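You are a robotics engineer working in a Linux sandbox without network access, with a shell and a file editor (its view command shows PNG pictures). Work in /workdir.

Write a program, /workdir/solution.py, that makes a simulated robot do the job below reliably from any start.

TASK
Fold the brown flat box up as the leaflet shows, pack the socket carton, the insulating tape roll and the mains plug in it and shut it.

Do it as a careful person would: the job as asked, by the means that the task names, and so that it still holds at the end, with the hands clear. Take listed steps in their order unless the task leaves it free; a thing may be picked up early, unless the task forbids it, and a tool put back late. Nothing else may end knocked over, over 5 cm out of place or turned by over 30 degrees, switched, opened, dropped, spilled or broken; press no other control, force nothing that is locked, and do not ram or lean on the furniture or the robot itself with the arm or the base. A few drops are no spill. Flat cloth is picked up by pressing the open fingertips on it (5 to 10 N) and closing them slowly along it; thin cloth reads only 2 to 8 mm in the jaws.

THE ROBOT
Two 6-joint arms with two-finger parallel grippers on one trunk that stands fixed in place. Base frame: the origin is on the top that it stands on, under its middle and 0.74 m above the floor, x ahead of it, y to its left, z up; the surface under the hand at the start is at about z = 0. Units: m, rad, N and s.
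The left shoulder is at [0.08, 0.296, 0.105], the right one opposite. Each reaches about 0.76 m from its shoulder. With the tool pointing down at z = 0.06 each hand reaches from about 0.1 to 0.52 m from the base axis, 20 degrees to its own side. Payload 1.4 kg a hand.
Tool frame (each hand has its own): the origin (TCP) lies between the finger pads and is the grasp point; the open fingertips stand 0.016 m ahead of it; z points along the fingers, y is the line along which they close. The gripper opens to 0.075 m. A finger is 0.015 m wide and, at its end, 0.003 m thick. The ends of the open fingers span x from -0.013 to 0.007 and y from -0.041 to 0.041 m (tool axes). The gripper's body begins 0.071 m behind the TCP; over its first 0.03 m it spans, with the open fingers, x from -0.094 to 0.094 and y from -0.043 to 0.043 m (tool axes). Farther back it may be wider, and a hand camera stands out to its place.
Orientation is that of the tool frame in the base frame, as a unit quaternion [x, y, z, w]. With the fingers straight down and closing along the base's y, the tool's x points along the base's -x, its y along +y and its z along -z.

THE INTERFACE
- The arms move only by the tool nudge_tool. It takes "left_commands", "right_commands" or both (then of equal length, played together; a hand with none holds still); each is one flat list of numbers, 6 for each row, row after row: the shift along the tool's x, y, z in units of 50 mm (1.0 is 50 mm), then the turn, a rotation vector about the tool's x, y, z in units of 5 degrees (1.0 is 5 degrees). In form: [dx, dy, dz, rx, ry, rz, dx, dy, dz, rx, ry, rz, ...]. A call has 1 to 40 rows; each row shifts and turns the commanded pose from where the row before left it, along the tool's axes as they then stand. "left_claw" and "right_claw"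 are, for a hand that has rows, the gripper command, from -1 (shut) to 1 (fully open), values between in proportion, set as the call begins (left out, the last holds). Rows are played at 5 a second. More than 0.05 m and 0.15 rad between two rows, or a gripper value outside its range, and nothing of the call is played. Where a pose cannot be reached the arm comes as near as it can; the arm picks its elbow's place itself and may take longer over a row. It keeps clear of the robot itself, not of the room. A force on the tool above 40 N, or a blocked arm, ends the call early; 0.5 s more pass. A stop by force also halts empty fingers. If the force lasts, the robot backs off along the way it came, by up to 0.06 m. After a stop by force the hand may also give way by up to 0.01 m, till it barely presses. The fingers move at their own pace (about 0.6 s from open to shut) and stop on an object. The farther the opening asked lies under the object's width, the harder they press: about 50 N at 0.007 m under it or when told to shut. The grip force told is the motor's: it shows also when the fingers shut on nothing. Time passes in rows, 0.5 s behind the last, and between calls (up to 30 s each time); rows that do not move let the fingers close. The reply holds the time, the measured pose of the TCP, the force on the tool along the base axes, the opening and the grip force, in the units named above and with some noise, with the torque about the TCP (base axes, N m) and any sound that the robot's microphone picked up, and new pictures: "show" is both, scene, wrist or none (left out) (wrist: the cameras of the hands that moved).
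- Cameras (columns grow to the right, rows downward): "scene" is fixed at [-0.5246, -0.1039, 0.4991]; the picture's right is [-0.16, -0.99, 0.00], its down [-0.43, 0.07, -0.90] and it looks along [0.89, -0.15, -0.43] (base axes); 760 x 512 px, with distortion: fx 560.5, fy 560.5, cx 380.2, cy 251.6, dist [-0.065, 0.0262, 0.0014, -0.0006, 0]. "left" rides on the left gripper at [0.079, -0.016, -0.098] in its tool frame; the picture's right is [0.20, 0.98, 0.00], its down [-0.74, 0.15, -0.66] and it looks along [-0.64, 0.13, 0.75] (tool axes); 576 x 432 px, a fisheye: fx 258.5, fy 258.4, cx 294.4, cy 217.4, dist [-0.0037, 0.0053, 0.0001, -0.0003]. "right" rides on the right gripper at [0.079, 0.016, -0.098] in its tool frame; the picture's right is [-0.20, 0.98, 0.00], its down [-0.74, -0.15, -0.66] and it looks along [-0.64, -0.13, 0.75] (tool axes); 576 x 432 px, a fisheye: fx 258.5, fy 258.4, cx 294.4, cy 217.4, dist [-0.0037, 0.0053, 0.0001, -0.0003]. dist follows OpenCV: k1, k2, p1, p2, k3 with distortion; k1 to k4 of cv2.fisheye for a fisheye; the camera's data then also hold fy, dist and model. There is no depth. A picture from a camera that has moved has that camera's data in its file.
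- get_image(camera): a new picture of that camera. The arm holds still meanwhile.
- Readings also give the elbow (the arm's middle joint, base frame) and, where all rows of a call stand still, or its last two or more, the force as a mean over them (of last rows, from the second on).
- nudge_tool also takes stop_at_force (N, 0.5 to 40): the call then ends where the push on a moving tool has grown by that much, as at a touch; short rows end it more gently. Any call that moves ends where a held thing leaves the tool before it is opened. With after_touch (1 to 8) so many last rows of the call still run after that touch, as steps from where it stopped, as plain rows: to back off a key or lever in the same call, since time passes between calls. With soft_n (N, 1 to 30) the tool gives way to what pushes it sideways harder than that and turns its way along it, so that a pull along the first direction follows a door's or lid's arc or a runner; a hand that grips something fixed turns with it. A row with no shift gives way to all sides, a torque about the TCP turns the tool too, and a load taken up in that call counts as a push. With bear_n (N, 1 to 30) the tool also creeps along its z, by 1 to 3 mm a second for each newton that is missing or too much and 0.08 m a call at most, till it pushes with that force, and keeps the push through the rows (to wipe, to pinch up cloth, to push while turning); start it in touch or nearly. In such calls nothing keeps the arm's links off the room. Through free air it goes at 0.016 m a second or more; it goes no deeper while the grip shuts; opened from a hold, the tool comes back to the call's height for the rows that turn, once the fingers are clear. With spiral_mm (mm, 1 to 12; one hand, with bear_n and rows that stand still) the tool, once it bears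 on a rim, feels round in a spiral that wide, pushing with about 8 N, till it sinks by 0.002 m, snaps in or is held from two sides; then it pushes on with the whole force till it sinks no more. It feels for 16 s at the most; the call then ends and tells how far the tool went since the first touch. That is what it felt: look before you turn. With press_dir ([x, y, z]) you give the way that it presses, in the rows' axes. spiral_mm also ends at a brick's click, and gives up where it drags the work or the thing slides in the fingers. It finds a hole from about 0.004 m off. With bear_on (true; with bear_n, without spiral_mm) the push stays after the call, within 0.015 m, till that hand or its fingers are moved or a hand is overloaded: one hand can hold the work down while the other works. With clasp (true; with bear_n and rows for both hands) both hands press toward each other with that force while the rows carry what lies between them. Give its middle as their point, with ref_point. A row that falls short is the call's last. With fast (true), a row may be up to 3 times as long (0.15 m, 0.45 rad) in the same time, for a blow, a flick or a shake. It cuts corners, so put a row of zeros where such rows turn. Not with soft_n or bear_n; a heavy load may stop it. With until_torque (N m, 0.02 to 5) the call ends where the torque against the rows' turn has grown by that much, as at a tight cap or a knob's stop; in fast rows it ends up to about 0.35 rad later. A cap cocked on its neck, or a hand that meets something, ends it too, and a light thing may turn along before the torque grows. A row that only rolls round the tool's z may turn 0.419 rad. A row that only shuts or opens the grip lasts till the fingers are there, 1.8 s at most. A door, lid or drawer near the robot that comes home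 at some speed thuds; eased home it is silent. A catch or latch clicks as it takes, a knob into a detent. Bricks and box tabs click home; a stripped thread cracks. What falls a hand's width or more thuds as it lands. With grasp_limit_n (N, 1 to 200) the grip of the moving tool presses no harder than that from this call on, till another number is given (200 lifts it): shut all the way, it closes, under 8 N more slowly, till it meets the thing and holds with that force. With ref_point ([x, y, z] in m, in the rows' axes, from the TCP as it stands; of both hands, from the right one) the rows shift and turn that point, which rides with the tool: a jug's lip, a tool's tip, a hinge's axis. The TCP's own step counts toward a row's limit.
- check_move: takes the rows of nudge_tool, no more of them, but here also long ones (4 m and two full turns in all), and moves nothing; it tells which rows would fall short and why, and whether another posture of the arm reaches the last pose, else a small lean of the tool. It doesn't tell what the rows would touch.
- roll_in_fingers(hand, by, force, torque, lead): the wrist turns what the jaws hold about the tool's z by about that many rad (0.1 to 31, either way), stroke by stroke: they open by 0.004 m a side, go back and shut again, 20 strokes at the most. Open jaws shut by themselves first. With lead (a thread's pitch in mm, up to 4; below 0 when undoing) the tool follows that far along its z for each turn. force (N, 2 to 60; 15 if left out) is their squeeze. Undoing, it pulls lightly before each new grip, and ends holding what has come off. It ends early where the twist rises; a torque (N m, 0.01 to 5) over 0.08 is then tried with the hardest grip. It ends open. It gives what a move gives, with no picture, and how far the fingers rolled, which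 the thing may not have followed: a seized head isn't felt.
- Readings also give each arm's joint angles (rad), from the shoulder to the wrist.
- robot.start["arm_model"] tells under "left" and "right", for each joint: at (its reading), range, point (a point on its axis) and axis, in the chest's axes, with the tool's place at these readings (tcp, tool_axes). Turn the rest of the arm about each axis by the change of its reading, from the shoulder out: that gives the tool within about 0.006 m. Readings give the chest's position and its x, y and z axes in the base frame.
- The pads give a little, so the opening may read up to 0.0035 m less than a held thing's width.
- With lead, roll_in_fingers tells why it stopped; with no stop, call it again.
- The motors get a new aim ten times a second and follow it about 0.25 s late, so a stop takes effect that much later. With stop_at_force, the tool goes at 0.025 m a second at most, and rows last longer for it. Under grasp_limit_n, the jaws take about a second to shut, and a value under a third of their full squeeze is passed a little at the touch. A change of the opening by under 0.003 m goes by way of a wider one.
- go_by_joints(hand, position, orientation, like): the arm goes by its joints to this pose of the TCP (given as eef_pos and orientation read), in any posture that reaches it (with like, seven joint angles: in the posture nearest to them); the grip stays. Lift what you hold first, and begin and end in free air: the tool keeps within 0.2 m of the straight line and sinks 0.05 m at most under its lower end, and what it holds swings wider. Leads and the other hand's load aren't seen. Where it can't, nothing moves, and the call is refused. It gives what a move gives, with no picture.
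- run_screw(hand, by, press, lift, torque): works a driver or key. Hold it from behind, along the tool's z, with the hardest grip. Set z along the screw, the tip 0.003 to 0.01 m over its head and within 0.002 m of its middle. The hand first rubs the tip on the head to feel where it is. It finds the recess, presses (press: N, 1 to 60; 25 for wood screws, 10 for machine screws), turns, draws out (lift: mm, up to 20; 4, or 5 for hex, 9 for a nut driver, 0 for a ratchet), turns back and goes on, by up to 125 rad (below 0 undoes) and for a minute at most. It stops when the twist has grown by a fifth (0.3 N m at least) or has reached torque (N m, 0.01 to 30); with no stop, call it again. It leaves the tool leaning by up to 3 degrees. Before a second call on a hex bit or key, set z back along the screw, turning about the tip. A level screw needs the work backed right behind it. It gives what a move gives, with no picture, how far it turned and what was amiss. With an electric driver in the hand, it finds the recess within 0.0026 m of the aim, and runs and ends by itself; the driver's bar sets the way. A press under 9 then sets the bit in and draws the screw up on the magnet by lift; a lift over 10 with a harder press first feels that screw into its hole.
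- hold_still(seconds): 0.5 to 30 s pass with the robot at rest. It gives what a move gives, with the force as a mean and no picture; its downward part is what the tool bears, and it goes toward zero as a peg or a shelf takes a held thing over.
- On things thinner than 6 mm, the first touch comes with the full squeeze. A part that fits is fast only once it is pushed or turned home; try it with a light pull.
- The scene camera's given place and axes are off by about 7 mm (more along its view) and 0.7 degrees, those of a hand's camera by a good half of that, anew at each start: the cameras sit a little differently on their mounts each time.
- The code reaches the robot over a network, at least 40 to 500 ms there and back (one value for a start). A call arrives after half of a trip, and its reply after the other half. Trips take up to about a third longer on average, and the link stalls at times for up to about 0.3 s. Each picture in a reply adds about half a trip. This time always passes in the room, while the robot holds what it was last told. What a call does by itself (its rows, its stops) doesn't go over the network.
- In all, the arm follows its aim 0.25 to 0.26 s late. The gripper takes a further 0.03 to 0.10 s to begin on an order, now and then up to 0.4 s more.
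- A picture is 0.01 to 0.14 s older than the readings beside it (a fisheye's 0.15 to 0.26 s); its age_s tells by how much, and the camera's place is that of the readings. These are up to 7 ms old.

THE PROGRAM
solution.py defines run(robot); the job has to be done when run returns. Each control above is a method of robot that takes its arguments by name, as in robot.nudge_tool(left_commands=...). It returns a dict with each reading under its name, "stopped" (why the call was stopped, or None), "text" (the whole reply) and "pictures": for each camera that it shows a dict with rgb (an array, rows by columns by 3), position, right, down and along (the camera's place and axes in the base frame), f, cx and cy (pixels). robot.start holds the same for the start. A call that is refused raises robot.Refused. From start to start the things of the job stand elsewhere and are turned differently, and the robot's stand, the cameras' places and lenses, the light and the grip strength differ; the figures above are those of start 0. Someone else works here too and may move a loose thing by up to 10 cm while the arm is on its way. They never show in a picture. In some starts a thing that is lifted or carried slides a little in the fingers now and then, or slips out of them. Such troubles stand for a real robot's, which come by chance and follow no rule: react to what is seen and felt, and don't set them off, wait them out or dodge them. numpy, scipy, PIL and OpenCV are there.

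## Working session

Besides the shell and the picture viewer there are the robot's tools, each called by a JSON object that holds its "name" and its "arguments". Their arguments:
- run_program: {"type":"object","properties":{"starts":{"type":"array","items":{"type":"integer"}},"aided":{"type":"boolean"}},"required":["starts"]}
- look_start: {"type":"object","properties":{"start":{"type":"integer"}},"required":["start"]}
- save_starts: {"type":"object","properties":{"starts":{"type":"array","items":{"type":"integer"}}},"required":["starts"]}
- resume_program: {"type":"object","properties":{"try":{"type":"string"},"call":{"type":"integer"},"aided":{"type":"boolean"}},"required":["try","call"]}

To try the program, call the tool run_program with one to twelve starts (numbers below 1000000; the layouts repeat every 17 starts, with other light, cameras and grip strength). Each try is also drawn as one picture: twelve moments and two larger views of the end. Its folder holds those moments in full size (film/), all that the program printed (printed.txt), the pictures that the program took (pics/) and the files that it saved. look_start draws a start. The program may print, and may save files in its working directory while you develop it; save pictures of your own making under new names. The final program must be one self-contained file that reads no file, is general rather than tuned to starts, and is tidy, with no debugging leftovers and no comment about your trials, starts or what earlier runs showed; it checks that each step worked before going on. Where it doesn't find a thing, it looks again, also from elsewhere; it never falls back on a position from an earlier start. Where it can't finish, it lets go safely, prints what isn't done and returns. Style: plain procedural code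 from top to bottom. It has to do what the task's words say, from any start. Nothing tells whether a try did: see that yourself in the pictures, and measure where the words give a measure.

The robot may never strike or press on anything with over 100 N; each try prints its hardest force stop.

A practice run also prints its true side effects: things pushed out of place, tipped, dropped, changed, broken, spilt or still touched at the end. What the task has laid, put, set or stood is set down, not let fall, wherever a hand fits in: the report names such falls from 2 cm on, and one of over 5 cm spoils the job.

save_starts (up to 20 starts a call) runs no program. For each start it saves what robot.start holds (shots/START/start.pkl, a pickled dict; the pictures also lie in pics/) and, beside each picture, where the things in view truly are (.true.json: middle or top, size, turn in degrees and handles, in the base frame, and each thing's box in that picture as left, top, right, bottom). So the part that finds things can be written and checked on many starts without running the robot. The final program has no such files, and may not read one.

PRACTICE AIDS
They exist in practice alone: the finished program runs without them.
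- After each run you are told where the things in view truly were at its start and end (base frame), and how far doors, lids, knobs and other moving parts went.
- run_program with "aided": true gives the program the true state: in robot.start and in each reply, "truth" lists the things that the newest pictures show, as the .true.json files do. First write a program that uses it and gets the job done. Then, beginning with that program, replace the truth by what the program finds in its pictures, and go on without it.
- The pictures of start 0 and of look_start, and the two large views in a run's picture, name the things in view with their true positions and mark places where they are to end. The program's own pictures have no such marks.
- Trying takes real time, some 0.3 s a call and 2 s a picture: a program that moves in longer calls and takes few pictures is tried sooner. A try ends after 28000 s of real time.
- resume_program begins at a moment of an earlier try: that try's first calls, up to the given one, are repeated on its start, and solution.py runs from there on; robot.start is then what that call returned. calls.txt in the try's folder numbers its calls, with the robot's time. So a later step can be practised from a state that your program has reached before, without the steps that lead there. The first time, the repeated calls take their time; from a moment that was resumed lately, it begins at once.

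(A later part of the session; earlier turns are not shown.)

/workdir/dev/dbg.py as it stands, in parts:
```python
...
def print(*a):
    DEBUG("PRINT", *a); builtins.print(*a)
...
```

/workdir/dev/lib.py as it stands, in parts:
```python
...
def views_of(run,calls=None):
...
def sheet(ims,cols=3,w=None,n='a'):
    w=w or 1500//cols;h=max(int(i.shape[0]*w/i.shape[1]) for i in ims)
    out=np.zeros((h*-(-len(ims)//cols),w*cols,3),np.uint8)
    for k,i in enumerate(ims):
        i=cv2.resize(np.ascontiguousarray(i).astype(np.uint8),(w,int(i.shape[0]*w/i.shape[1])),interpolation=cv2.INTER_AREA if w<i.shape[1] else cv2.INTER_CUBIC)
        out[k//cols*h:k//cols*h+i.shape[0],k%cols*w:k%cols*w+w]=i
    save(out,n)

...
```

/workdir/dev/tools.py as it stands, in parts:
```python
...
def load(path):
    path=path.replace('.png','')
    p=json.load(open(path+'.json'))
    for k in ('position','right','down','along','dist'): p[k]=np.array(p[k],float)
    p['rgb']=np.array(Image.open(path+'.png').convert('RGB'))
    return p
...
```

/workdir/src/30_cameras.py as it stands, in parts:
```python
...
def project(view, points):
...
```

{"name": "run_program", "arguments": {"starts": [34,35,36,37,39,41,42,43,44,45], "aided": true}}

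```text
start 34: the program ran to its end; ended at 1215 s after 471 calls; force stops 0; side effects: none; picture: runs/091_start34/film.png
truly, at the start (base frame, m): brown flat box middle [0.294, -0.321, 0.002], turned -137.0 degrees; socket carton middle [0.055, -0.102, 0.013], turned 111.0 degrees; brown flat box inside top [0.295, -0.322, 0.003], turned -137.0 degrees; insulating tape roll middle [0.526, -0.588, 0.009], turned 90.0 degrees; mains plug middle [0.586, -0.346, 0.01], turned 153.0 degrees; brown flat box left back ear middle [0.435, -0.304, 0.002], turned to 0.0 degrees (shut 90.0, open 0.0); brown flat box left side middle [0.378, -0.243, 0.002], turned to 0.0 degrees (shut 90.0, open 0.0); brown flat box back wall middle [0.352, -0.382, 0.002], turned to -0.0 degrees (shut 90.0, open 0.0); brown flat box left lid wing middle [0.483, -0.372, 0.002], turned to 0.0 degrees (shut 90.0, open 0.0); brown flat box left front ear middle [0.319, -0.18, 0.002], turned to -0.0 degrees (shut 90.0, open 0.0); brown flat box lid middle [0.405, -0.44, 0.002], turned to -0.0 degrees (shut 90.0, open 0.0); brown flat box front wall middle [0.237, -0.259, 0.002], turned to -0.0 degrees (shut 90.0, open 0.0); brown flat box wall top middle [0.219, -0.24, 0.002], turned to -0.0 degrees (shut 90.0, open 0.0); brown flat box lid flap middle [0.456, -0.495, 0.002], turned to 0.0 degrees (shut 90.0, open 0.0); brown flat box right back ear middle [0.268, -0.46, 0.002], turned to 0.0 degrees (shut 90.0, open 0.0); brown flat box inner wall middle [0.202, -0.221, 0.002], turned to 0.0 degrees (shut 90.0, open 0.0)
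truly, at the end (base frame, m): brown flat box middle [0.311, -0.107, 0.002], turned 22.0 degrees; brown flat box wall top middle [0.333, -0.161, 0.047], turned to 81.6 degrees (shut 90.0, open 0.0); brown flat box front wall middle [0.334, -0.164, 0.024], turned to 89.4 degrees (shut 90.0, open 0.0); brown flat box inner wall middle [0.331, -0.158, 0.025], turned to 97.4 degrees (shut 90.0, open 0.0); brown flat box lid flap middle [0.33, -0.153, 0.027], turned to 86.1 degrees (shut 90.0, open 0.0); brown flat box left lid wing middle [0.228, -0.135, 0.029], turned to 87.7 degrees (shut 90.0, open 0.0); brown flat box left side middle [0.226, -0.141, 0.024], turned to 89.8 degrees (shut 90.0, open 0.0); brown flat box lid middle [0.309, -0.1, 0.046], turned to 93.5 degrees (shut 90.0, open 0.0); brown flat box right side middle [0.396, -0.073, 0.024], turned to 89.9 degrees (shut 90.0, open 0.0); brown flat box back wall middle [0.288, -0.049, 0.024], turned to 87.2 degrees (shut 90.0, open 0.0); leaflet middle [0.658, -0.174, 0.133], turned -48.0 degrees
truly, parts that move: brown flat box left back ear turns from 90 (shut) to 0 (open) degrees: 0 at the start, -11.5 to 153.2 on the way, 89.4 at the end; brown flat box left side turns from 90 (shut) to 0 (open) degrees: 0 at the start, 0 to 139.9 on the way, 89.8 at the end; brown flat box back wall turns from 90 (shut) to 0 (open) degrees: -0 at the start, -0.4 to 90.8 on the way, 87.2 at the end; brown flat box left lid wing turns from 90 (shut) to 0 (open) degrees: 0 at the start, -0.4 to 154 on the way, 87.7 at the end; brown flat box left front ear turns from 90 (shut) to 0 (open) degrees: -0 at the start, -11.5 to 147.2 on the way, 89.6 at the end; brown flat box lid turns from 90 (shut) to 0 (open) degrees: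 -0 at the start, -0.8 to 93.5 on the way, 93.5 at the end; brown flat box front wall turns from 90 (shut) to 0 (open) degrees: -0 at the start, -0.2 to 91 on the way, 89.4 at the end; brown flat box wall top turns from 90 (shut) to 0 (open) degrees: -0 at the start, -0 to 102.9 on the way, 81.6 at the end
The box is folded, packed and shut.

start 35: the program ran to its end; ended at 1060 s after 513 calls; force stops 0; side effects: none; picture: runs/091_start35/film.png
truly, at the start (base frame, m): brown flat box middle [0.314, -0.151, 0.002], turned 103.0 degrees; socket carton middle [0.248, -0.394, 0.013], turned 76.0 degrees; brown flat box inside top [0.313, -0.151, 0.003], turned 103.0 degrees; insulating tape roll middle [0.269, 0.059, 0.009], turned -28.0 degrees; mains plug middle [0.172, 0.09, 0.01], turned -50.0 degrees; brown flat box left front ear middle [0.425, -0.242, 0.002], turned to -0.0 degrees (shut 90.0, open 0.0); brown flat box left side middle [0.341, -0.262, 0.002], turned to 0.0 degrees (shut 90.0, open 0.0); brown flat box left back ear middle [0.259, -0.281, 0.002], turned to 0.0 degrees (shut 90.0, open 0.0); brown flat box front wall middle [0.396, -0.131, 0.002], turned to -0.0 degrees (shut 90.0, open 0.0); brown flat box wall top middle [0.421, -0.125, 0.002], turned to -0.0 degrees (shut 90.0, open 0.0); brown flat box inner wall middle [0.446, -0.12, 0.002], turned to -0.0 degrees (shut 90.0, open 0.0); brown flat box back wall middle [0.232, -0.17, 0.002], turned to -0.0 degrees (shut 90.0, open 0.0); brown flat box left lid wing middle [0.177, -0.29, 0.002], turned to 0.0 degrees (shut 90.0, open 0.0); brown flat box lid middle [0.155, -0.189, 0.002], turned to -0.0 degrees (shut 90.0, open 0.0); brown flat box right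 front ear middle [0.372, -0.02, 0.002], turned to -0.0 degrees (shut 90.0, open 0.0); brown flat box right side middle [0.288, -0.04, 0.002], turned to 0.0 degrees (shut 90.0, open 0.0)
truly, at the end (base frame, m): brown flat box middle [0.3, -0.114, 0.002], turned 21.0 degrees; socket carton middle [0.248, -0.138, 0.016], turned 111.0 degrees; brown flat box inside top [0.3, -0.112, 0.003], turned 21.0 degrees; brown flat box wall top middle [0.321, -0.169, 0.047], turned to 82.8 degrees (shut 90.0, open 0.0); brown flat box front wall middle [0.322, -0.172, 0.024], turned to 89.4 degrees (shut 90.0, open 0.0); brown flat box lid flap middle [0.318, -0.161, 0.029], turned to 86.8 degrees (shut 90.0, open 0.0); brown flat box inner wall middle [0.32, -0.165, 0.025], turned to 96.2 degrees (shut 90.0, open 0.0); brown flat box left lid wing middle [0.217, -0.141, 0.03], turned to 87.7 degrees (shut 90.0, open 0.0); brown flat box left side middle [0.215, -0.147, 0.024], turned to 89.9 degrees (shut 90.0, open 0.0); brown flat box lid middle [0.298, -0.107, 0.047], turned to 92.7 degrees (shut 90.0, open 0.0); brown flat box right lid wing middle [0.381, -0.078, 0.03], turned to 87.7 degrees (shut 90.0, open 0.0); brown flat box right side middle [0.386, -0.081, 0.024], turned to 89.9 degrees (shut 90.0, open 0.0); brown flat box back wall middle [0.278, -0.055, 0.024], turned to 87.2 degrees (shut 90.0, open 0.0)
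truly, parts that move: brown flat box left front ear turns from 90 (shut) to 0 (open) degrees: -0 at the start, -8.2 to 106.7 on the way, 89.6 at the end; brown flat box left side turns from 90 (shut) to 0 (open) degrees: 0 at the start, 0 to 138.4 on the way, 89.9 at the end; brown flat box left back ear turns from 90 (shut) to 0 (open) degrees: 0 at the start, -8.2 to 157.7 on the way, 89.5 at the end; brown flat box front wall turns from 90 (shut) to 0 (open) degrees: -0 at the start, -0.1 to 90.6 on the way, 89.4 at the end; brown flat box wall top turns from 90 (shut) to 0 (open) degrees: -0 at the start, -0 to 102.9 on the way, 82.8 at the end; brown flat box inner wall turns from 90 (shut) to 0 (open) degrees: -0 at the start, -0.4 to 108.4 on the way, 96.2 at the end; brown flat box back wall turns from 90 (shut) to 0 (open) degrees: -0 at the start, -0.4 to 90.8 on the way, 87.2 at the end; brown flat box left lid wing turns from 90 (shut) to 0 (open) degrees: 0 at the start, -0.2 to 154.8 on the way, 87.7 at the end
The box is folded, packed and shut.

start 36: the program ran to its end; ended at 1052 s after 470 calls; force stops 0; side effects: none; picture: runs/091_start36/film.png
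truly, at the start (base frame, m): brown flat box middle [0.275, -0.038, 0.002], turned 93.0 degrees; socket carton middle [0.197, -0.431, 0.013], turned -90.0 degrees; brown flat box inside top [0.273, -0.038, 0.003], turned 93.0 degrees; insulating tape roll middle [0.09, 0.14, 0.009], turned -172.0 degrees; mains plug middle [0.232, 0.222, 0.01], turned 81.0 degrees; brown flat box left front ear middle [0.367, -0.147, 0.002], turned to -0.0 degrees (shut 90.0, open 0.0); brown flat box left side middle [0.28, -0.152, 0.002], turned to 0.0 degrees (shut 90.0, open 0.0); brown flat box right front ear middle [0.356, 0.081, 0.002], turned to -0.0 degrees (shut 90.0, open 0.0); brown flat box left back ear middle [0.197, -0.155, 0.002], turned to 0.0 degrees (shut 90.0, open 0.0); brown flat box right side middle [0.269, 0.076, 0.002], turned to 0.0 degrees (shut 90.0, open 0.0); brown flat box wall top middle [0.385, -0.032, 0.002], turned to -0.0 degrees (shut 90.0, open 0.0); brown flat box inner wall middle [0.41, -0.031, 0.002], turned to -0.0 degrees (shut 90.0, open 0.0); brown flat box front wall middle [0.359, -0.033, 0.002], turned to -0.0 degrees (shut 90.0, open 0.0); brown flat box right back ear middle [0.186, 0.072, 0.002], turned to 0.0 degrees (shut 90.0, open 0.0); brown flat box left lid wing middle [0.114, -0.149, 0.002], turned to 0.0 degrees (shut 90.0, open 0.0); brown flat box back wall middle [0.191, -0.042, 0.002], turned to -0.0 degrees (shut 90.0, open 0.0)
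truly, at the end (base frame, m): brown flat box middle [0.31, -0.113, 0.002], turned 20.0 degrees; brown flat box inside top [0.309, -0.112, 0.003], turned 20.0 degrees; brown flat box wall top middle [0.33, -0.168, 0.047], turned to 83.2 degrees (shut 90.0, open 0.0); brown flat box front wall middle [0.331, -0.172, 0.024], turned to 89.4 degrees (shut 90.0, open 0.0); brown flat box inner wall middle [0.329, -0.165, 0.025], turned to 95.8 degrees (shut 90.0, open 0.0); brown flat box lid flap middle [0.327, -0.161, 0.027], turned to 86.0 degrees (shut 90.0, open 0.0); brown flat box left lid wing middle [0.226, -0.139, 0.029], turned to 87.7 degrees (shut 90.0, open 0.0); brown flat box left side middle [0.224, -0.145, 0.024], turned to 89.8 degrees (shut 90.0, open 0.0); brown flat box lid middle [0.307, -0.107, 0.046], turned to 93.6 degrees (shut 90.0, open 0.0); brown flat box right lid wing middle [0.39, -0.079, 0.029], turned to 87.6 degrees (shut 90.0, open 0.0); brown flat box right side middle [0.396, -0.082, 0.024], turned to 89.8 degrees (shut 90.0, open 0.0); brown flat box back wall middle [0.288, -0.055, 0.024], turned to 87.2 degrees (shut 90.0, open 0.0)
truly, parts that move: brown flat box left front ear turns from 90 (shut) to 0 (open) degrees: -0 at the start, -7.5 to 146.7 on the way, 89.6 at the end; brown flat box left side turns from 90 (shut) to 0 (open) degrees: 0 at the start, 0 to 138 on the way, 89.8 at the end; brown flat box right front ear turns from 90 (shut) to 0 (open) degrees: -0 at the start, -10.4 to 142.8 on the way, 89.6 at the end; brown flat box left back ear turns from 90 (shut) to 0 (open) degrees: 0 at the start, -7.5 to 156.7 on the way, 89.4 at the end; brown flat box right side turns from 90 (shut) to 0 (open) degrees: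 0 at the start, 0 to 139.4 on the way, 89.8 at the end; brown flat box wall top turns from 90 (shut) to 0 (open) degrees: -0 at the start, -0 to 106.6 on the way, 83.2 at the end; brown flat box inner wall turns from 90 (shut) to 0 (open) degrees: -0 at the start, -0.4 to 110.4 on the way, 95.8 at the end; brown flat box front wall turns from 90 (shut) to 0 (open) degrees: -0 at the start, -0.1 to 91.4 on the way, 89.4 at the end
The box is folded, packed and shut.

start 37: the program ran to its end; ended at 1004 s after 456 calls; force stops 0; side effects: none; picture: runs/091_start37/film.png
truly, at the start (base frame, m): brown flat box middle [0.225, 0.318, 0.002], turned 107.0 degrees; socket carton middle [0.234, 0.068, 0.013], turned -99.0 degrees; brown flat box inside top [0.223, 0.318, 0.003], turned 107.0 degrees; insulating tape roll middle [0.105, 0.489, 0.009], turned 98.0 degrees; mains plug middle [-0.012, 0.482, 0.01], turned 174.0 degrees; brown flat box inner wall middle [0.354, 0.359, 0.002], turned to -0.0 degrees (shut 90.0, open 0.0); brown flat box left front ear middle [0.342, 0.236, 0.002], turned to -0.0 degrees (shut 90.0, open 0.0); brown flat box wall top middle [0.33, 0.351, 0.002], turned to -0.0 degrees (shut 90.0, open 0.0); brown flat box front wall middle [0.305, 0.344, 0.002], turned to -0.0 degrees (shut 90.0, open 0.0); brown flat box left side middle [0.259, 0.209, 0.002], turned to 0.0 degrees (shut 90.0, open 0.0); brown flat box right front ear middle [0.273, 0.453, 0.002], turned to -0.0 degrees (shut 90.0, open 0.0); brown flat box right side middle [0.19, 0.427, 0.002], turned to 0.0 degrees (shut 90.0, open 0.0); brown flat box left back ear middle [0.179, 0.184, 0.002], turned to 0.0 degrees (shut 90.0, open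 0.0); brown flat box back wall middle [0.144, 0.293, 0.002], turned to -0.0 degrees (shut 90.0, open 0.0); brown flat box left lid wing middle [0.098, 0.17, 0.002], turned to 0.0 degrees (shut 90.0, open 0.0); brown flat box lid middle [0.069, 0.269, 0.002], turned to -0.0 degrees (shut 90.0, open 0.0)
truly, at the end (base frame, m): brown flat box middle [0.306, -0.111, 0.002], turned 21.0 degrees; brown flat box inside top [0.305, -0.11, 0.003], turned 21.0 degrees; brown flat box wall top middle [0.327, -0.166, 0.047], turned to 85.2 degrees (shut 90.0, open 0.0); brown flat box front wall middle [0.329, -0.169, 0.024], turned to 89.4 degrees (shut 90.0, open 0.0); brown flat box inner wall middle [0.326, -0.162, 0.025], turned to 93.8 degrees (shut 90.0, open 0.0); brown flat box lid flap middle [0.324, -0.158, 0.027], turned to 86.1 degrees (shut 90.0, open 0.0); brown flat box left lid wing middle [0.223, -0.139, 0.029], turned to 87.6 degrees (shut 90.0, open 0.0); brown flat box left side middle [0.221, -0.145, 0.024], turned to 89.8 degrees (shut 90.0, open 0.0); brown flat box lid middle [0.303, -0.105, 0.046], turned to 93.5 degrees (shut 90.0, open 0.0); brown flat box right side middle [0.391, -0.078, 0.024], turned to 89.8 degrees (shut 90.0, open 0.0); brown flat box back wall middle [0.283, -0.053, 0.024], turned to 87.2 degrees (shut 90.0, open 0.0)
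truly, parts that move: brown flat box inner wall turns from 90 (shut) to 0 (open) degrees: -0 at the start, -0.2 to 110.4 on the way, 93.8 at the end; brown flat box left front ear turns from 90 (shut) to 0 (open) degrees: -0 at the start, -11.1 to 145.2 on the way, 89.6 at the end; brown flat box wall top turns from 90 (shut) to 0 (open) degrees: -0 at the start, -0 to 105.3 on the way, 85.2 at the end; brown flat box front wall turns from 90 (shut) to 0 (open) degrees: -0 at the start, -0.1 to 91.2 on the way, 89.4 at the end; brown flat box left side turns from 90 (shut) to 0 (open) degrees: 0 at the start, 0 to 139.8 on the way, 89.8 at the end; brown flat box right front ear turns from 90 (shut) to 0 (open) degrees: -0 at the start, -10.4 to 142.5 on the way, 89.6 at the end; brown flat box right side turns from 90 (shut) to 0 (open) degrees: 0 at the start, 0 to 139.4 on the way, 89.8 at the end; brown flat box left back ear turns from 90 (shut) to 0 (open) degrees: 0 at the start, -11.1 to 153.8 on the way, 89.4 at the end
The box is folded, packed and shut.

start 39: the program ran to its end; ended at 1019 s after 475 calls; force stops 0; side effects: none; picture: runs/091_start39/film.png
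truly, at the start (base frame, m): brown flat box middle [0.339, -0.148, 0.002], turned 90.0 degrees; socket carton middle [0.392, -0.334, 0.013], turned -153.0 degrees; brown flat box inside top [0.337, -0.148, 0.003], turned 90.0 degrees; insulating tape roll middle [0.279, 0.065, 0.009], turned 115.0 degrees; mains plug middle [0.196, 0.065, 0.01], turned -56.0 degrees; brown flat box left front ear middle [0.424, -0.263, 0.002], turned to -0.0 degrees (shut 90.0, open 0.0); brown flat box left side middle [0.338, -0.262, 0.002], turned to 0.0 degrees (shut 90.0, open 0.0); brown flat box left back ear middle [0.254, -0.261, 0.002], turned to 0.0 degrees (shut 90.0, open 0.0); brown flat box front wall middle [0.423, -0.149, 0.002], turned to -0.0 degrees (shut 90.0, open 0.0); brown flat box wall top middle [0.449, -0.149, 0.002], turned to -0.0 degrees (shut 90.0, open 0.0); brown flat box inner wall middle [0.474, -0.149, 0.002], turned to -0.0 degrees (shut 90.0, open 0.0); brown flat box back wall middle [0.254, -0.147, 0.002], turned to -0.0 degrees (shut 90.0, open 0.0); brown flat box left lid wing middle [0.172, -0.25, 0.002], turned to 0.0 degrees (shut 90.0, open 0.0); brown flat box right front ear middle [0.426, -0.035, 0.002], turned to -0.0 degrees (shut 90.0, open 0.0); brown flat box lid middle [0.175, -0.146, 0.002], turned to -0.0 degrees (shut 90.0, open 0.0); brown flat box right side middle [0.34, -0.034, 0.002], turned to 0.0 degrees (shut 90.0, open 0.0)
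truly, at the end (base frame, m): brown flat box middle [0.303, -0.112, 0.002], turned 21.0 degrees; brown flat box inside top [0.302, -0.11, 0.003], turned 21.0 degrees; brown flat box wall top middle [0.324, -0.166, 0.047], turned to 81.1 degrees (shut 90.0, open 0.0); brown flat box front wall middle [0.325, -0.169, 0.024], turned to 89.4 degrees (shut 90.0, open 0.0); brown flat box inner wall middle [0.322, -0.163, 0.025], turned to 97.9 degrees (shut 90.0, open 0.0); brown flat box lid flap middle [0.321, -0.159, 0.028], turned to 86.5 degrees (shut 90.0, open 0.0); brown flat box left lid wing middle [0.219, -0.139, 0.03], turned to 87.7 degrees (shut 90.0, open 0.0); brown flat box left side middle [0.217, -0.144, 0.024], turned to 89.9 degrees (shut 90.0, open 0.0); brown flat box lid middle [0.3, -0.105, 0.046], turned to 93.1 degrees (shut 90.0, open 0.0); brown flat box right lid wing middle [0.383, -0.076, 0.03], turned to 87.7 degrees (shut 90.0, open 0.0); brown flat box right side middle [0.388, -0.079, 0.024], turned to 89.9 degrees (shut 90.0, open 0.0); brown flat box back wall middle [0.28, -0.053, 0.024], turned to 87.2 degrees (shut 90.0, open 0.0); leaflet middle [-0.152, -0.279, 0.133], turned 90.0 degrees
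truly, parts that move: brown flat box left front ear turns from 90 (shut) to 0 (open) degrees: -0 at the start, -9.1 to 104.8 on the way, 89.6 at the end; brown flat box left side turns from 90 (shut) to 0 (open) degrees: 0 at the start, 0 to 138.8 on the way, 89.9 at the end; brown flat box left back ear turns from 90 (shut) to 0 (open) degrees: 0 at the start, -9.1 to 155.9 on the way, 89.4 at the end; brown flat box front wall turns from 90 (shut) to 0 (open) degrees: -0 at the start, -0.1 to 90.9 on the way, 89.4 at the end; brown flat box wall top turns from 90 (shut) to 0 (open) degrees: -0 at the start, -0 to 98.9 on the way, 81.1 at the end; brown flat box inner wall turns from 90 (shut) to 0 (open) degrees: -0 at the start, -0.5 to 109.3 on the way, 97.9 at the end; brown flat box back wall turns from 90 (shut) to 0 (open) degrees: -0 at the start, -0.3 to 90.8 on the way, 87.2 at the end; brown flat box left lid wing turns from 90 (shut) to 0 (open) degrees: 0 at the start, -0.1 to 154.1 on the way, 87.7 at the end
The box is folded, packed and shut.

start 41: the program ran to its end; ended at 1179 s after 526 calls; force stops 0; side effects: none; picture: runs/091_start41/film.png
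truly, at the start (base frame, m): brown flat box middle [0.168, -0.098, 0.002], turned 78.0 degrees; socket carton middle [0.299, -0.312, 0.013], turned 133.0 degrees; brown flat box inside top [0.166, -0.097, 0.003], turned 78.0 degrees; insulating tape roll middle [0.193, 0.096, 0.009], turned -62.0 degrees; mains plug middle [0.187, 0.22, 0.01], turned 124.0 degrees; brown flat box left front ear middle [0.23, -0.227, 0.002], turned to -0.0 degrees (shut 90.0, open 0.0); brown flat box inner wall middle [0.301, -0.125, 0.002], turned to 0.0 degrees (shut 90.0, open 0.0); brown flat box wall top middle [0.276, -0.12, 0.002], turned to 0.0 degrees (shut 90.0, open 0.0); brown flat box front wall middle [0.251, -0.115, 0.002], turned to 0.0 degrees (shut 90.0, open 0.0); brown flat box left side middle [0.145, -0.21, 0.002], turned to -0.0 degrees (shut 90.0, open 0.0); brown flat box right front ear middle [0.276, -0.003, 0.002], turned to 0.0 degrees (shut 90.0, open 0.0); brown flat box right side middle [0.191, 0.014, 0.002], turned to -0.0 degrees (shut 90.0, open 0.0); brown flat box left back ear middle [0.063, -0.193, 0.002], turned to 0.0 degrees (shut 90.0, open 0.0); brown flat box back wall middle [0.085, -0.081, 0.002], turned to -0.0 degrees (shut 90.0, open 0.0); brown flat box right back ear middle [0.109, 0.031, 0.002], turned to 0.0 degrees (shut 90.0, open 0.0); brown flat box left lid wing middle [-0.015, -0.166, 0.002], turned to 0.0 degrees (shut 90.0, open 0.0)
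truly, at the end (base frame, m): brown flat box middle [0.299, -0.109, 0.002], turned 22.0 degrees; brown flat box inside top [0.298, -0.107, 0.003], turned 22.0 degrees; brown flat box wall top middle [0.321, -0.163, 0.047], turned to 81.2 degrees (shut 90.0, open 0.0); brown flat box front wall middle [0.322, -0.166, 0.024], turned to 89.4 degrees (shut 90.0, open 0.0); brown flat box inner wall middle [0.319, -0.159, 0.025], turned to 97.8 degrees (shut 90.0, open 0.0); brown flat box lid flap middle [0.318, -0.155, 0.028], turned to 86.5 degrees (shut 90.0, open 0.0); brown flat box left lid wing middle [0.216, -0.137, 0.03], turned to 87.7 degrees (shut 90.0, open 0.0); brown flat box left side middle [0.214, -0.143, 0.024], turned to 89.8 degrees (shut 90.0, open 0.0); brown flat box lid middle [0.296, -0.102, 0.046], turned to 93.1 degrees (shut 90.0, open 0.0); brown flat box right lid wing middle [0.378, -0.072, 0.03], turned to 87.7 degrees (shut 90.0, open 0.0); brown flat box right side middle [0.384, -0.074, 0.024], turned to 89.8 degrees (shut 90.0, open 0.0); brown flat box back wall middle [0.275, -0.05, 0.024], turned to 87.3 degrees (shut 90.0, open 0.0)
truly, parts that move: brown flat box left front ear turns from 90 (shut) to 0 (open) degrees: -0 at the start, -9.6 to 143.6 on the way, 89.6 at the end; brown flat box inner wall turns from 90 (shut) to 0 (open) degrees: 0 at the start, -0.7 to 111.2 on the way, 97.8 at the end; brown flat box wall top turns from 90 (shut) to 0 (open) degrees: 0 at the start, 0 to 104.2 on the way, 81.2 at the end; brown flat box front wall turns from 90 (shut) to 0 (open) degrees: 0 at the start, -0.1 to 91.3 on the way, 89.4 at the end; brown flat box left side turns from 90 (shut) to 0 (open) degrees: -0 at the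 start, -0 to 139 on the way, 89.8 at the end; brown flat box right front ear turns from 90 (shut) to 0 (open) degrees: 0 at the start, -9.1 to 142.8 on the way, 89.6 at the end; brown flat box right side turns from 90 (shut) to 0 (open) degrees: -0 at the start, -0 to 138.8 on the way, 89.8 at the end; brown flat box left back ear turns from 90 (shut) to 0 (open) degrees: 0 at the start, -9.5 to 157.6 on the way, 90.1 at the end
The box is folded, packed and shut.

start 42: the program ran to its end; ended at 1156 s after 493 calls; force stops 2, the hardest at 40 N; side effects: none; picture: runs/091_start42/film.png
truly, at the start (base frame, m): brown flat box middle [0.198, -0.221, 0.002], turned 85.0 degrees; socket carton middle [0.142, -0.53, 0.013], turned -156.0 degrees; brown flat box inside top [0.196, -0.221, 0.003], turned 85.0 degrees; insulating tape roll middle [0.13, 0.139, 0.009], turned 46.0 degrees; mains plug middle [0.203, -0.016, 0.01], turned -123.0 degrees; brown flat box inner wall middle [0.333, -0.233, 0.002], turned to 0.0 degrees (shut 90.0, open 0.0); brown flat box wall top middle [0.308, -0.231, 0.002], turned to -0.0 degrees (shut 90.0, open 0.0); brown flat box left front ear middle [0.274, -0.342, 0.002], turned to -0.0 degrees (shut 90.0, open 0.0); brown flat box front wall middle [0.282, -0.229, 0.002], turned to -0.0 degrees (shut 90.0, open 0.0); brown flat box right front ear middle [0.294, -0.115, 0.002], turned to -0.0 degrees (shut 90.0, open 0.0); brown flat box left side middle [0.188, -0.335, 0.002], turned to 0.0 degrees (shut 90.0, open 0.0); brown flat box right side middle [0.208, -0.108, 0.002], turned to 0.0 degrees (shut 90.0, open 0.0); brown flat box left back ear middle [0.105, -0.327, 0.002], turned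 to 0.0 degrees (shut 90.0, open 0.0); brown flat box back wall middle [0.114, -0.214, 0.002], turned to -0.0 degrees (shut 90.0, open 0.0); brown flat box right back ear middle [0.125, -0.1, 0.002], turned to 0.0 degrees (shut 90.0, open 0.0); brown flat box lid middle [0.035, -0.207, 0.002], turned to -0.0 degrees (shut 90.0, open 0.0)
truly, at the end (base frame, m): brown flat box middle [0.306, -0.111, 0.002], turned 21.0 degrees; brown flat box wall top middle [0.327, -0.165, 0.047], turned to 81.9 degrees (shut 90.0, open 0.0); brown flat box front wall middle [0.328, -0.168, 0.024], turned to 89.4 degrees (shut 90.0, open 0.0); brown flat box inner wall middle [0.326, -0.162, 0.025], turned to 97.1 degrees (shut 90.0, open 0.0); brown flat box lid flap middle [0.324, -0.158, 0.028], turned to 86.8 degrees (shut 90.0, open 0.0); brown flat box left lid wing middle [0.222, -0.139, 0.03], turned to 87.7 degrees (shut 90.0, open 0.0); brown flat box left side middle [0.22, -0.144, 0.024], turned to 90.0 degrees (shut 90.0, open 0.0); brown flat box lid middle [0.303, -0.104, 0.047], turned to 92.7 degrees (shut 90.0, open 0.0); brown flat box right side middle [0.391, -0.077, 0.024], turned to 89.8 degrees (shut 90.0, open 0.0); brown flat box back wall middle [0.283, -0.052, 0.024], turned to 87.3 degrees (shut 90.0, open 0.0)
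truly, parts that move: brown flat box inner wall turns from 90 (shut) to 0 (open) degrees: 0 at the start, -0.4 to 111.6 on the way, 97.1 at the end; brown flat box wall top turns from 90 (shut) to 0 (open) degrees: -0 at the start, -0.3 to 107.9 on the way, 81.9 at the end; brown flat box left front ear turns from 90 (shut) to 0 (open) degrees: -0 at the start, -8.3 to 150.2 on the way, 89.6 at the end; brown flat box front wall turns from 90 (shut) to 0 (open) degrees: -0 at the start, -0.1 to 91.3 on the way, 89.4 at the end; brown flat box right front ear turns from 90 (shut) to 0 (open) degrees: -0 at the start, -8.6 to 144.8 on the way, 89.6 at the end; brown flat box left side turns from 90 (shut) to 0 (open) degrees: 0 at the start, 0 to 138.4 on the way, 90 at the end; brown flat box right side turns from 90 (shut) to 0 (open) degrees: 0 at the start, 0 to 138.6 on the way, 89.8 at the end; brown flat box left back ear turns from 90 (shut) to 0 (open) degrees: 0 at the start, -8.3 to 161.7 on the way, 90.2 at the end
The box is folded, packed and shut.

start 43: the program ran to its end; ended at 1074 s after 484 calls; force stops 0; side effects: none; picture: runs/091_start43/film.png
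truly, at the start (base frame, m): brown flat box middle [0.188, 0.106, 0.002], turned 110.0 degrees; socket carton middle [0.336, -0.192, 0.013], turned -35.0 degrees; brown flat box inside top [0.187, 0.106, 0.003], turned 110.0 degrees; insulating tape roll middle [0.214, 0.384, 0.009], turned -9.0 degrees; mains plug middle [0.295, 0.343, 0.01], turned 151.0 degrees; brown flat box inner wall middle [0.315, 0.153, 0.002], turned to 0.0 degrees (shut 90.0, open 0.0); brown flat box right front ear middle [0.23, 0.243, 0.002], turned to -0.0 degrees (shut 90.0, open 0.0); brown flat box wall top middle [0.291, 0.144, 0.002], turned to -0.0 degrees (shut 90.0, open 0.0); brown flat box front wall middle [0.267, 0.135, 0.002], turned to -0.0 degrees (shut 90.0, open 0.0); brown flat box left front ear middle [0.309, 0.029, 0.002], turned to -0.0 degrees (shut 90.0, open 0.0); brown flat box left side middle [0.228, -0.001, 0.002], turned to 0.0 degrees (shut 90.0, open 0.0); brown flat box right back ear middle [0.07, 0.184, 0.002], turned to 0.0 degrees (shut 90.0, open 0.0); brown flat box back wall middle [0.109, 0.077, 0.002], turned to -0.0 degrees (shut 90.0, open 0.0); brown flat box left back ear middle [0.149, -0.03, 0.002], turned to 0.0 degrees (shut 90.0, open 0.0); brown flat box left lid wing middle [0.068, -0.049, 0.002], turned to 0.0 degrees (shut 90.0, open 0.0); brown flat box right lid wing middle [-0.003, 0.146, 0.002], turned to 0.0 degrees (shut 90.0, open 0.0)
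truly, at the end (base frame, m): brown flat box middle [0.303, -0.111, 0.002], turned 21.0 degrees; brown flat box inside top [0.302, -0.109, 0.003], turned 21.0 degrees; brown flat box wall top middle [0.324, -0.165, 0.047], turned to 81.4 degrees (shut 90.0, open 0.0); brown flat box front wall middle [0.325, -0.168, 0.024], turned to 89.4 degrees (shut 90.0, open 0.0); brown flat box inner wall middle [0.322, -0.162, 0.025], turned to 97.6 degrees (shut 90.0, open 0.0); brown flat box lid flap middle [0.321, -0.157, 0.028], turned to 86.6 degrees (shut 90.0, open 0.0); brown flat box left lid wing middle [0.219, -0.138, 0.03], turned to 87.7 degrees (shut 90.0, open 0.0); brown flat box left side middle [0.217, -0.143, 0.024], turned to 89.9 degrees (shut 90.0, open 0.0); brown flat box lid middle [0.3, -0.104, 0.046], turned to 92.9 degrees (shut 90.0, open 0.0); brown flat box right lid wing middle [0.383, -0.075, 0.03], turned to 87.7 degrees (shut 90.0, open 0.0); brown flat box right side middle [0.388, -0.078, 0.024], turned to 89.9 degrees (shut 90.0, open 0.0); brown flat box back wall middle [0.28, -0.052, 0.024], turned to 87.2 degrees (shut 90.0, open 0.0)
truly, parts that move: brown flat box inner wall turns from 90 (shut) to 0 (open) degrees: 0 at the start, -0.1 to 108.4 on the way, 97.6 at the end; brown flat box right front ear turns from 90 (shut) to 0 (open) degrees: -0 at the start, -8.7 to 143.3 on the way, 89.6 at the end; brown flat box wall top turns from 90 (shut) to 0 (open) degrees: -0 at the start, -0 to 98.5 on the way, 81.4 at the end; brown flat box front wall turns from 90 (shut) to 0 (open) degrees: -0 at the start, -0.1 to 91.5 on the way, 89.4 at the end; brown flat box left front ear turns from 90 (shut) to 0 (open) degrees: -0 at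 the start, -11 to 144.4 on the way, 89.6 at the end; brown flat box left side turns from 90 (shut) to 0 (open) degrees: 0 at the start, 0 to 139.7 on the way, 89.9 at the end; brown flat box right back ear turns from 90 (shut) to 0 (open) degrees: 0 at the start, -8.7 to 155.6 on the way, 92.4 at the end; brown flat box back wall turns from 90 (shut) to 0 (open) degrees: -0 at the start, -0.3 to 90.8 on the way, 87.2 at the end
The box is folded, packed and shut.

start 44: the program ran to its end; ended at 1055 s after 490 calls; force stops 0; side effects: none; picture: runs/091_start44/film.png
truly, at the start (base frame, m): brown flat box middle [0.28, -0.146, 0.002], turned 73.0 degrees; socket carton middle [0.315, -0.39, 0.013], turned 136.0 degrees; brown flat box inside top [0.279, -0.145, 0.003], turned 73.0 degrees; insulating tape roll middle [0.329, 0.203, 0.009], turned -172.0 degrees; mains plug middle [0.335, 0.109, 0.01], turned 15.0 degrees; brown flat box left front ear middle [0.329, -0.281, 0.002], turned to -0.0 degrees (shut 90.0, open 0.0); brown flat box inner wall middle [0.41, -0.186, 0.002], turned to -0.0 degrees (shut 90.0, open 0.0); brown flat box wall top middle [0.385, -0.179, 0.002], turned to -0.0 degrees (shut 90.0, open 0.0); brown flat box front wall middle [0.361, -0.171, 0.002], turned to -0.0 degrees (shut 90.0, open 0.0); brown flat box left side middle [0.246, -0.255, 0.002], turned to 0.0 degrees (shut 90.0, open 0.0); brown flat box right front ear middle [0.397, -0.063, 0.002], turned to -0.0 degrees (shut 90.0, open 0.0); brown flat box left back ear middle [0.166, -0.23, 0.002], turned to 0.0 degrees (shut 90.0, open 0.0); brown flat box back wall middle [0.2, -0.121, 0.002], turned to -0.0 degrees (shut 90.0,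 open 0.0); brown flat box right side middle [0.314, -0.037, 0.002], turned to 0.0 degrees (shut 90.0, open 0.0); brown flat box left lid wing middle [0.091, -0.195, 0.002], turned to 0.0 degrees (shut 90.0, open 0.0); brown flat box right back ear middle [0.235, -0.012, 0.002], turned to 0.0 degrees (shut 90.0, open 0.0)
truly, at the end (base frame, m): brown flat box middle [0.294, -0.111, 0.002], turned 22.0 degrees; brown flat box inside top [0.293, -0.109, 0.003], turned 22.0 degrees; brown flat box wall top middle [0.315, -0.165, 0.047], turned to 83.6 degrees (shut 90.0, open 0.0); brown flat box front wall middle [0.316, -0.168, 0.024], turned to 89.4 degrees (shut 90.0, open 0.0); brown flat box inner wall middle [0.314, -0.162, 0.025], turned to 95.4 degrees (shut 90.0, open 0.0); brown flat box lid flap middle [0.312, -0.157, 0.026], turned to 85.9 degrees (shut 90.0, open 0.0); brown flat box left lid wing middle [0.21, -0.139, 0.029], turned to 87.7 degrees (shut 90.0, open 0.0); brown flat box left side middle [0.208, -0.145, 0.024], turned to 89.8 degrees (shut 90.0, open 0.0); brown flat box lid middle [0.291, -0.104, 0.046], turned to 93.7 degrees (shut 90.0, open 0.0); brown flat box right lid wing middle [0.373, -0.074, 0.029], turned to 87.7 degrees (shut 90.0, open 0.0); brown flat box right side middle [0.379, -0.077, 0.024], turned to 89.8 degrees (shut 90.0, open 0.0); brown flat box back wall middle [0.27, -0.052, 0.024], turned to 87.2 degrees (shut 90.0, open 0.0); leaflet middle [-0.163, -0.246, 0.133], turned 86.0 degrees
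truly, parts that move: brown flat box left front ear turns from 90 (shut) to 0 (open) degrees: -0 at the start, -11.9 to 143.4 on the way, 89.6 at the end; brown flat box inner wall turns from 90 (shut) to 0 (open) degrees: -0 at the start, -0.5 to 110.6 on the way, 95.4 at the end; brown flat box wall top turns from 90 (shut) to 0 (open) degrees: -0 at the start, -0 to 107 on the way, 83.6 at the end; brown flat box front wall turns from 90 (shut) to 0 (open) degrees: -0 at the start, -0.1 to 91.1 on the way, 89.4 at the end; brown flat box left side turns from 90 (shut) to 0 (open) degrees: 0 at the start, 0 to 140.1 on the way, 89.8 at the end; brown flat box right front ear turns from 90 (shut) to 0 (open) degrees: -0 at the start, -13.3 to 140.2 on the way, 89.6 at the end; brown flat box left back ear turns from 90 (shut) to 0 (open) degrees: 0 at the start, -11.9 to 154.9 on the way, 89.4 at the end; brown flat box back wall turns from 90 (shut) to 0 (open) degrees: -0 at the start, -0.3 to 90.7 on the way, 87.2 at the end
The box is folded, packed and shut.

start 45: the program ran to its end; ended at 1019 s after 474 calls; force stops 0; side effects: none; picture: runs/091_start45/film.png
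truly, at the start (base frame, m): brown flat box middle [0.273, 0.204, 0.002], turned 95.0 degrees; socket carton middle [0.267, -0.154, 0.013], turned -86.0 degrees; brown flat box inside top [0.271, 0.204, 0.003], turned 95.0 degrees; insulating tape roll middle [0.148, 0.473, 0.009], turned -174.0 degrees; mains plug middle [0.256, 0.397, 0.01], turned -21.0 degrees; brown flat box right front ear middle [0.35, 0.325, 0.002], turned to -0.0 degrees (shut 90.0, open 0.0); brown flat box inner wall middle [0.408, 0.215, 0.002], turned to -0.0 degrees (shut 90.0, open 0.0); brown flat box wall top middle [0.383, 0.213, 0.002], turned to -0.0 degrees (shut 90.0, open 0.0); brown flat box front wall middle [0.357, 0.211, 0.002], turned to -0.0 degrees (shut 90.0, open 0.0); brown flat box right side middle [0.263, 0.318, 0.002], turned to 0.0 degrees (shut 90.0, open 0.0); brown flat box left front ear middle [0.369, 0.097, 0.002], turned to -0.0 degrees (shut 90.0, open 0.0); brown flat box right back ear middle [0.18, 0.31, 0.002], turned to 0.0 degrees (shut 90.0, open 0.0); brown flat box back wall middle [0.189, 0.197, 0.002], turned to -0.0 degrees (shut 90.0, open 0.0); brown flat box left side middle [0.282, 0.09, 0.002], turned to 0.0 degrees (shut 90.0, open 0.0); brown flat box left back ear middle [0.199, 0.083, 0.002], turned to 0.0 degrees (shut 90.0, open 0.0); brown flat box right lid wing middle [0.099, 0.293, 0.002], turned to 0.0 degrees (shut 90.0, open 0.0)
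truly, at the end (base frame, m): brown flat box middle [0.304, -0.114, 0.002], turned 21.0 degrees; brown flat box inside top [0.304, -0.112, 0.003], turned 21.0 degrees; brown flat box wall top middle [0.326, -0.168, 0.047], turned to 81.0 degrees (shut 90.0, open 0.0); brown flat box front wall middle [0.327, -0.171, 0.024], turned to 89.4 degrees (shut 90.0, open 0.0); brown flat box lid flap middle [0.323, -0.161, 0.029], turned to 86.9 degrees (shut 90.0, open 0.0); brown flat box inner wall middle [0.324, -0.165, 0.025], turned to 97.9 degrees (shut 90.0, open 0.0); brown flat box left lid wing middle [0.221, -0.141, 0.03], turned to 87.7 degrees (shut 90.0, open 0.0); brown flat box lid middle [0.302, -0.107, 0.047], turned to 92.6 degrees (shut 90.0, open 0.0); brown flat box left side middle [0.219, -0.147, 0.024], turned to 89.8 degrees (shut 90.0, open 0.0); brown flat box right lid wing middle [0.385, -0.078, 0.03], turned to 87.7 degrees (shut 90.0, open 0.0); brown flat box right side middle [0.39, -0.081, 0.024], turned to 89.8 degrees (shut 90.0, open 0.0); brown flat box back wall middle [0.282, -0.055, 0.024], turned to 87.2 degrees (shut 90.0, open 0.0)
truly, parts that move: brown flat box right front ear turns from 90 (shut) to 0 (open) degrees: -0 at the start, -10.3 to 142.3 on the way, 89.6 at the end; brown flat box inner wall turns from 90 (shut) to 0 (open) degrees: -0 at the start, -0.9 to 110.6 on the way, 97.9 at the end; brown flat box wall top turns from 90 (shut) to 0 (open) degrees: -0 at the start, -0 to 102.2 on the way, 81 at the end; brown flat box front wall turns from 90 (shut) to 0 (open) degrees: -0 at the start, -0.1 to 91.3 on the way, 89.4 at the end; brown flat box right side turns from 90 (shut) to 0 (open) degrees: 0 at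 the start, 0 to 139.4 on the way, 89.8 at the end; brown flat box left front ear turns from 90 (shut) to 0 (open) degrees: -0 at the start, -7.9 to 143.8 on the way, 89.6 at the end; brown flat box right back ear turns from 90 (shut) to 0 (open) degrees: 0 at the start, -10.3 to 156.4 on the way, 92.4 at the end; brown flat box back wall turns from 90 (shut) to 0 (open) degrees: -0 at the start, -0.3 to 90.8 on the way, 87.2 at the end
The box is folded, packed and shut.
```

```bash
cd /workdir; ./sm 091; ./nm 091
```

```text
091_start34:  | The box is folded, packed and shut.  end 471 t 1214.4
091_start35: fold_side(-1, 1) 190  | The box is folded, packed and shut.  end 513 t 1059.5
091_start36:  | The box is folded, packed and shut.  end 470 t 1051.5
091_start37:  | The box is folded, packed and shut.  end 456 t 1004.0
091_start39:  | The box is folded, packed and shut.  end 475 t 1019.1
091_start41:  | The box is folded, packed and shut.  end 526 t 1179.1
091_start42: fold_ears(1,) 223  | The box is folded, packed and shut.  end 493 t 1155.6
091_start43:  | The box is folded, packed and shut.  end 484 t 1073.9
091_start44:  | The box is folded, packed and shut.  end 490 t 1055.0
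091_start45:  | The box is folded, packed and shut.  end 474 t 1019.4
091_start34 drags 4 carries 4 unseen 0 tucks 1 milk 1 press 0 puts l[54 1 7.4] r[3 1 11.3] r[-56 3 11.8] 
   ! 63 [('right hand out of reach, approached as far as the arm can', "row 27 (row 27: the arm would meet the robot's body; short by 0.01 m and 0.0 r
   ? right [-64.  91.  10.] unreachable 1.36 -0.23 2.50 0.44 1.63 -0.98
091_start35 drags 1 carries 6 unseen 1 tucks 1 milk 1 press 0 puts r[-57 -0 9.2] l[-2 -1 7.6] l[54 2 7.5] 
091_start36 drags 1 carries 5 unseen 0 tucks 1 milk 1 press 0 puts r[-58 2 6.1] l[-3 1 8.0] l[53 1 6.7] 
091_start37 drags 3 carries 4 unseen 0 tucks 1 milk 1 press 0 puts r[-56 -1 7.5] l[-1 -0 7.7] l[54 0 8.0] 
091_start39 drags 2 carries 5 unseen 0 tucks 1 milk 1 press 0 puts r[-56 1 7.0] l[-1 1 8.8] l[56 0 8.3] 
091_start41 drags 2 carries 6 unseen 4 tucks 1 milk 1 press 0 puts r[-56 -1 11.9] l[-3 1 9.2] l[54 0 7.8] 
   ! 69 [('left hand out of reach, approached as far as the arm can', "row 6 (row 6: the arm would meet the robot's body; short by 0.004 m and 0.0 rad
091_start42 drags 4 carries 5 unseen 0 tucks 1 milk 1 press 0 puts r[-56 -0 6.9] l[-2 1 8.6] l[55 1 9.8] 
   ! 71 [('right hand out of reach, approached as far as the arm can', "row 14 (row 14: the arm would meet the robot's body; short by 0.005 m and 0.0 
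   ! 72 [('stopped', 'stopped in row 10 (left hand): the force on the tool passed its limit at 40 N (the readings are from after the stop); the comman
   ! 82 [('right hand out of reach, approached as far as the arm can', "row 13 (row 13: the arm would meet the robot's body; short by 0.01 m and 0.017
   ! 83 [('stopped', 'stopped in row 11 (left hand): the force on the tool passed its limit at 40 N (the readings are from after the stop); the comman
091_start43 drags 2 carries 5 unseen 0 tucks 1 milk 1 press 0 puts r[-57 -1 8.1] l[-3 -0 6.9] l[53 -1 8.6] 
091_start44 drags 2 carries 5 unseen 1 tucks 1 milk 2 press 0 puts r[-56 0 7.2] l[-2 -1 8.0] l[54 -1 7.5] 
091_start45 drags 1 carries 4 unseen 1 tucks 1 milk 1 press 0 puts r[-56 -2 7.5] l[-4 -1 9.3] l[54 -1 7.2] 
```

```bash
cd /workdir && ./sec 091_start42 'prepare' 130 | grep -vE "^calib|^ \[|^survey|item|~" | sed -n 10,24p; ./sec 091_start34 'prepare' 130 | grep -E "^drag|^blank|!"; ./sec 091_start35 'fold_side.-1, 0' 100 | head -3;  ./sec 091_start42 'fold_ears' 150; python3 - <<'E'
import pickle
for run in ('091_start34','090_start0','083_start0'):
    out=[]
    with open('runs/%s/views.pkl'%run,'rb') as f:
        while True:
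            try: out.append(pickle.load(f))
            except EOFError: break
    last=None
    for v in out:
        t=v['truth'].get('leaflet')
        if t and t['centre']!=last: print(run,v['call'],t['call'],t['centre'],t.get('yaw'),t.get('size') if last is None else ''); last=t['centre']
E
```

```text
63 put l[567 -77 4.7] F[-0 -1 2] o35.0 |   
   ! 71 [('right hand out of reach, approached as far as the arm can', "row 14 (row 14: the arm would meet the robot's body; short
drag [ 48.6 214.6   4.7] 6
   ! 72 [('stopped', 'stopped in row 10 (left hand): the force on the tool passed its limit at 40 N (the readings are from after t
blank [ 210. -200.   84.] 0.78 [ 212.6 -201.1   84.2]
   ! 82 [('right hand out of reach, approached as far as the arm can', "row 13 (row 13: the arm would meet the robot's body; short
drag [ 43.1 215.7   6.5] 11.0
   ! 83 [('stopped', 'stopped in row 11 (left hand): the force on the tool passed its limit at 40 N (the readings are from after t
blank [ 220. -190.   84.] 0.8 [ 218.6 -188.1   83.2]
drag [ 34.3 217.3   6.9] 16.0
blank [250.   0.  84.] 0.82 [254.   -3.   85.2]
drag [ 0.   0.  18.3] 16.18697688809572
blank [255. -10.  93.] 0.85 [256.  -10.   93.2]
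blank [255. -10.  93.] 0.85 [256.  -10.   93.2]
blank [255. -10.  93.] 0.85 [256.  -10.   93.2]
blank [ 305. -320. -138.] 0.92 [ 294. -321. -137.]
blank [ 305. -320. -138.] 0.92 [ 294. -321. -137.]
   ! 63 [('right hand out of reach, approached as far as the arm can', "row 27 (row 27: the arm would meet the robot's body; short
drag [-14.6 134.5 -55. ] 6
blank [ 280. -210.  177.] 0.93 [ 278.3 -210.8  178.4]
drag [-19.  132.8 -55. ] 11.0
blank [270. -95. 138.] 0.86 [266.4 -97.7 136.4]
drag [-22.9 108.9 -55. ] 16.0
blank [240.  -5.  99.] 0.79 [239.3  -3.5  98.4]
drag [ 23.6  11.8 -21.2] 20.823355330376536
blank [255.  15.  87.] 0.84 [253.4  12.4  86.4]
blank [255.  15.  87.] 0.85 [253.4  12.4  86.4]
blank [255.  15.  87.] 0.84 [253.4  12.4  86.4]
MARK fold_side(-1, 0) 168 t 278.6
173 push r[-121 6 29.8] F[1 -0 0] o34.2 | Rs=83 Rf=-1 Rb=-1  
174 lift r[-105 2 60.0] F[-1 1 0] o34.2 |   
MARK fold_ears(0,) 191 t 396.0
196 ear l[59 -49 8.3] F[1 -2 0] o0.3 r[-36 96 1.4] F[-3 1 20] o0.0 | Ls=82 Rs=94 Lf=-1? Rf=94 Lb=-1 off [-4.  3.  2.] tilt 1
203 ear l[68 24 11.1] F[1 1 -1] o0.3 r[-33 -89 3.1] F[-2 2 18] o0.0 | Rs=80 Rf=54 Rb=155 off [-4.  4.  2.] 
210 ear l[34 95 2.6] F[4 1 21] o0.3 r[-65 -30 9.8] F[-1 1 0] o0.0 | Ls=80 Lf=150 Rb=92 off [-4.  3.  2.] 
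217 ear l[33 -90 3.1] F[2 2 20] o0.3 r[-69 23 11.9] F[-0 2 -1] o0.0 | Lf=89 Rf=50 Lb=162 off [-4.  4.  2.] 
223 fit [253.3  -3.8  95.6] err [1.  0.7 0.4] Rf=53(49) Rb=89(92) Lf=93(89) Lb=93(96) Ls=84(80) Rs=80(80)
MARK fold_ears(1,) 223 t 508.1
228 ear l[65 -29 9.1] F[2 1 1] o0.3 r[-35 94 1.2] F[-2 1 21] o0.0 | Rf=145 Lb=96  
234 fit [253.3  -4.   95.6] err [1.  0.6 0.4] Rf=89(86) Rb=89(92) Lf=100(89) Lb=93(96) Ls=79(80) Rs=80(79)
091_start34 385 385 [0.645, -0.19, 0.133] -43.0 [0.42, 0.193, 0.265]
091_start34 395 388 [0.658, -0.174, 0.133] -48.0 
090_start0 414 408 [0.671, -0.153, 0.133] -51.0 [0.42, 0.193, 0.265]
083_start0 358 358 [0.65, -0.154, 0.133] -52.0 [0.42, 0.193, 0.265]
083_start0 431 431 [0.653, -0.151, 0.133] -53.0 
```

```bash
cd /workdir && grep MARK runs/091_start34/log.txt | cut -c6- | tr '\n' ';'; python3 - <<'E'
exec(open('dev/lib.py').read())
for run in ('091_start34','090_start0','083_start0'):
    vs=[v for v in views_of(run) if v['name']=='scene']
    ref=cv2.cvtColor(vs[0]['raw'],cv2.COLOR_RGB2GRAY)
    p=project(vs[0],np.array([[560.,-30,215]]))[0].astype(int)
    T=ref[p[1]-22:p[1]+22,p[0]-22:p[0]+30]
    s=''
    for v in vs:
        g=cv2.cvtColor(v['raw'],cv2.COLOR_RGB2GRAY)
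        _,m,_,l=cv2.minMaxLoc(cv2.matchTemplate(g,T,cv2.TM_CCOEFF_NORMED))
        s+=' %d:(%d,%d)'%(v['call'],l[0]-p[0]+22,l[1]-p[1]+22) if m>0.6 else ' %d:?'%v['call']
    print('\n',run,s)
vs=[v for v in views_of('091_start34') if v['name']=='scene']
sheet([vs[i]['raw'][60:400,130:640] for i in (5,9,-1)],3,480)
E
```

```text
prepare(0,) 0 t 0.0;fold_side(1, 0) 133 t 270.3;fold_side(-1, 0) 155 t 345.9;fold_ears(0,) 177 t 415.3;turn_box(0,) 209 t 533.8;crease_front(0,) 220 t 558.5;lock_front(0,) 258 t 651.4;raise_lid(0,) 286 t 713.1;fold_tab('right wing', 0) 302 t 748.3;fold_tab('left wing', 0) 318 t 812.5;fold_tab('flap', 0) 334 t 878.7;pack(0,) 349 t 939.5;shut(0,) 422 t 1074.0;end 471 t 1214.4;
 091_start34  7:(0,0) 41:(0,0) 68:(0,0) 75:(4,-1) 82:(5,-1) 89:(5,-1) 93:(5,-1) 131:(5,-1) 153:(5,-1) 175:(5,-1) 207:(5,-1) 218:(8,22) 256:(8,22) 284:(8,22) 300:(8,22) 316:(8,22) 332:(8,22) 347:(8,22) 357:(8,22) 377:(8,22) 398:(18,16) 418:(18,16) 447:(18,16) 456:(18,16) 468:(18,16)

 090_start0  7:(0,0) 43:(0,0) 87:(0,0) 94:(-2,-2) 101:(-2,-2) 108:(-2,-2) 112:(-2,-2) 150:(-2,-2) 172:? 194:? 226:? 237:? 274:? 307:? 322:? 337:? 352:? 367:? 377:? 397:? 417:? 437:? 464:(15,-7) 473:(15,-7) 485:(15,-7)

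 083_start0  6:(0,0) 42:(0,0) 82:(0,0) 89:(-2,-1) 96:(-2,-2) 103:(-2,-2) 107:(-2,-2) 151:(-2,-2) 166:? 181:? 213:? 223:? 259:(14,-5) 287:(14,-5) 302:(14,-5) 316:(14,-5) 330:(14,-5) 344:(14,-5) 353:? 393:? 420:(13,-5) 429:(13,-5) 440:(13,-5)
```

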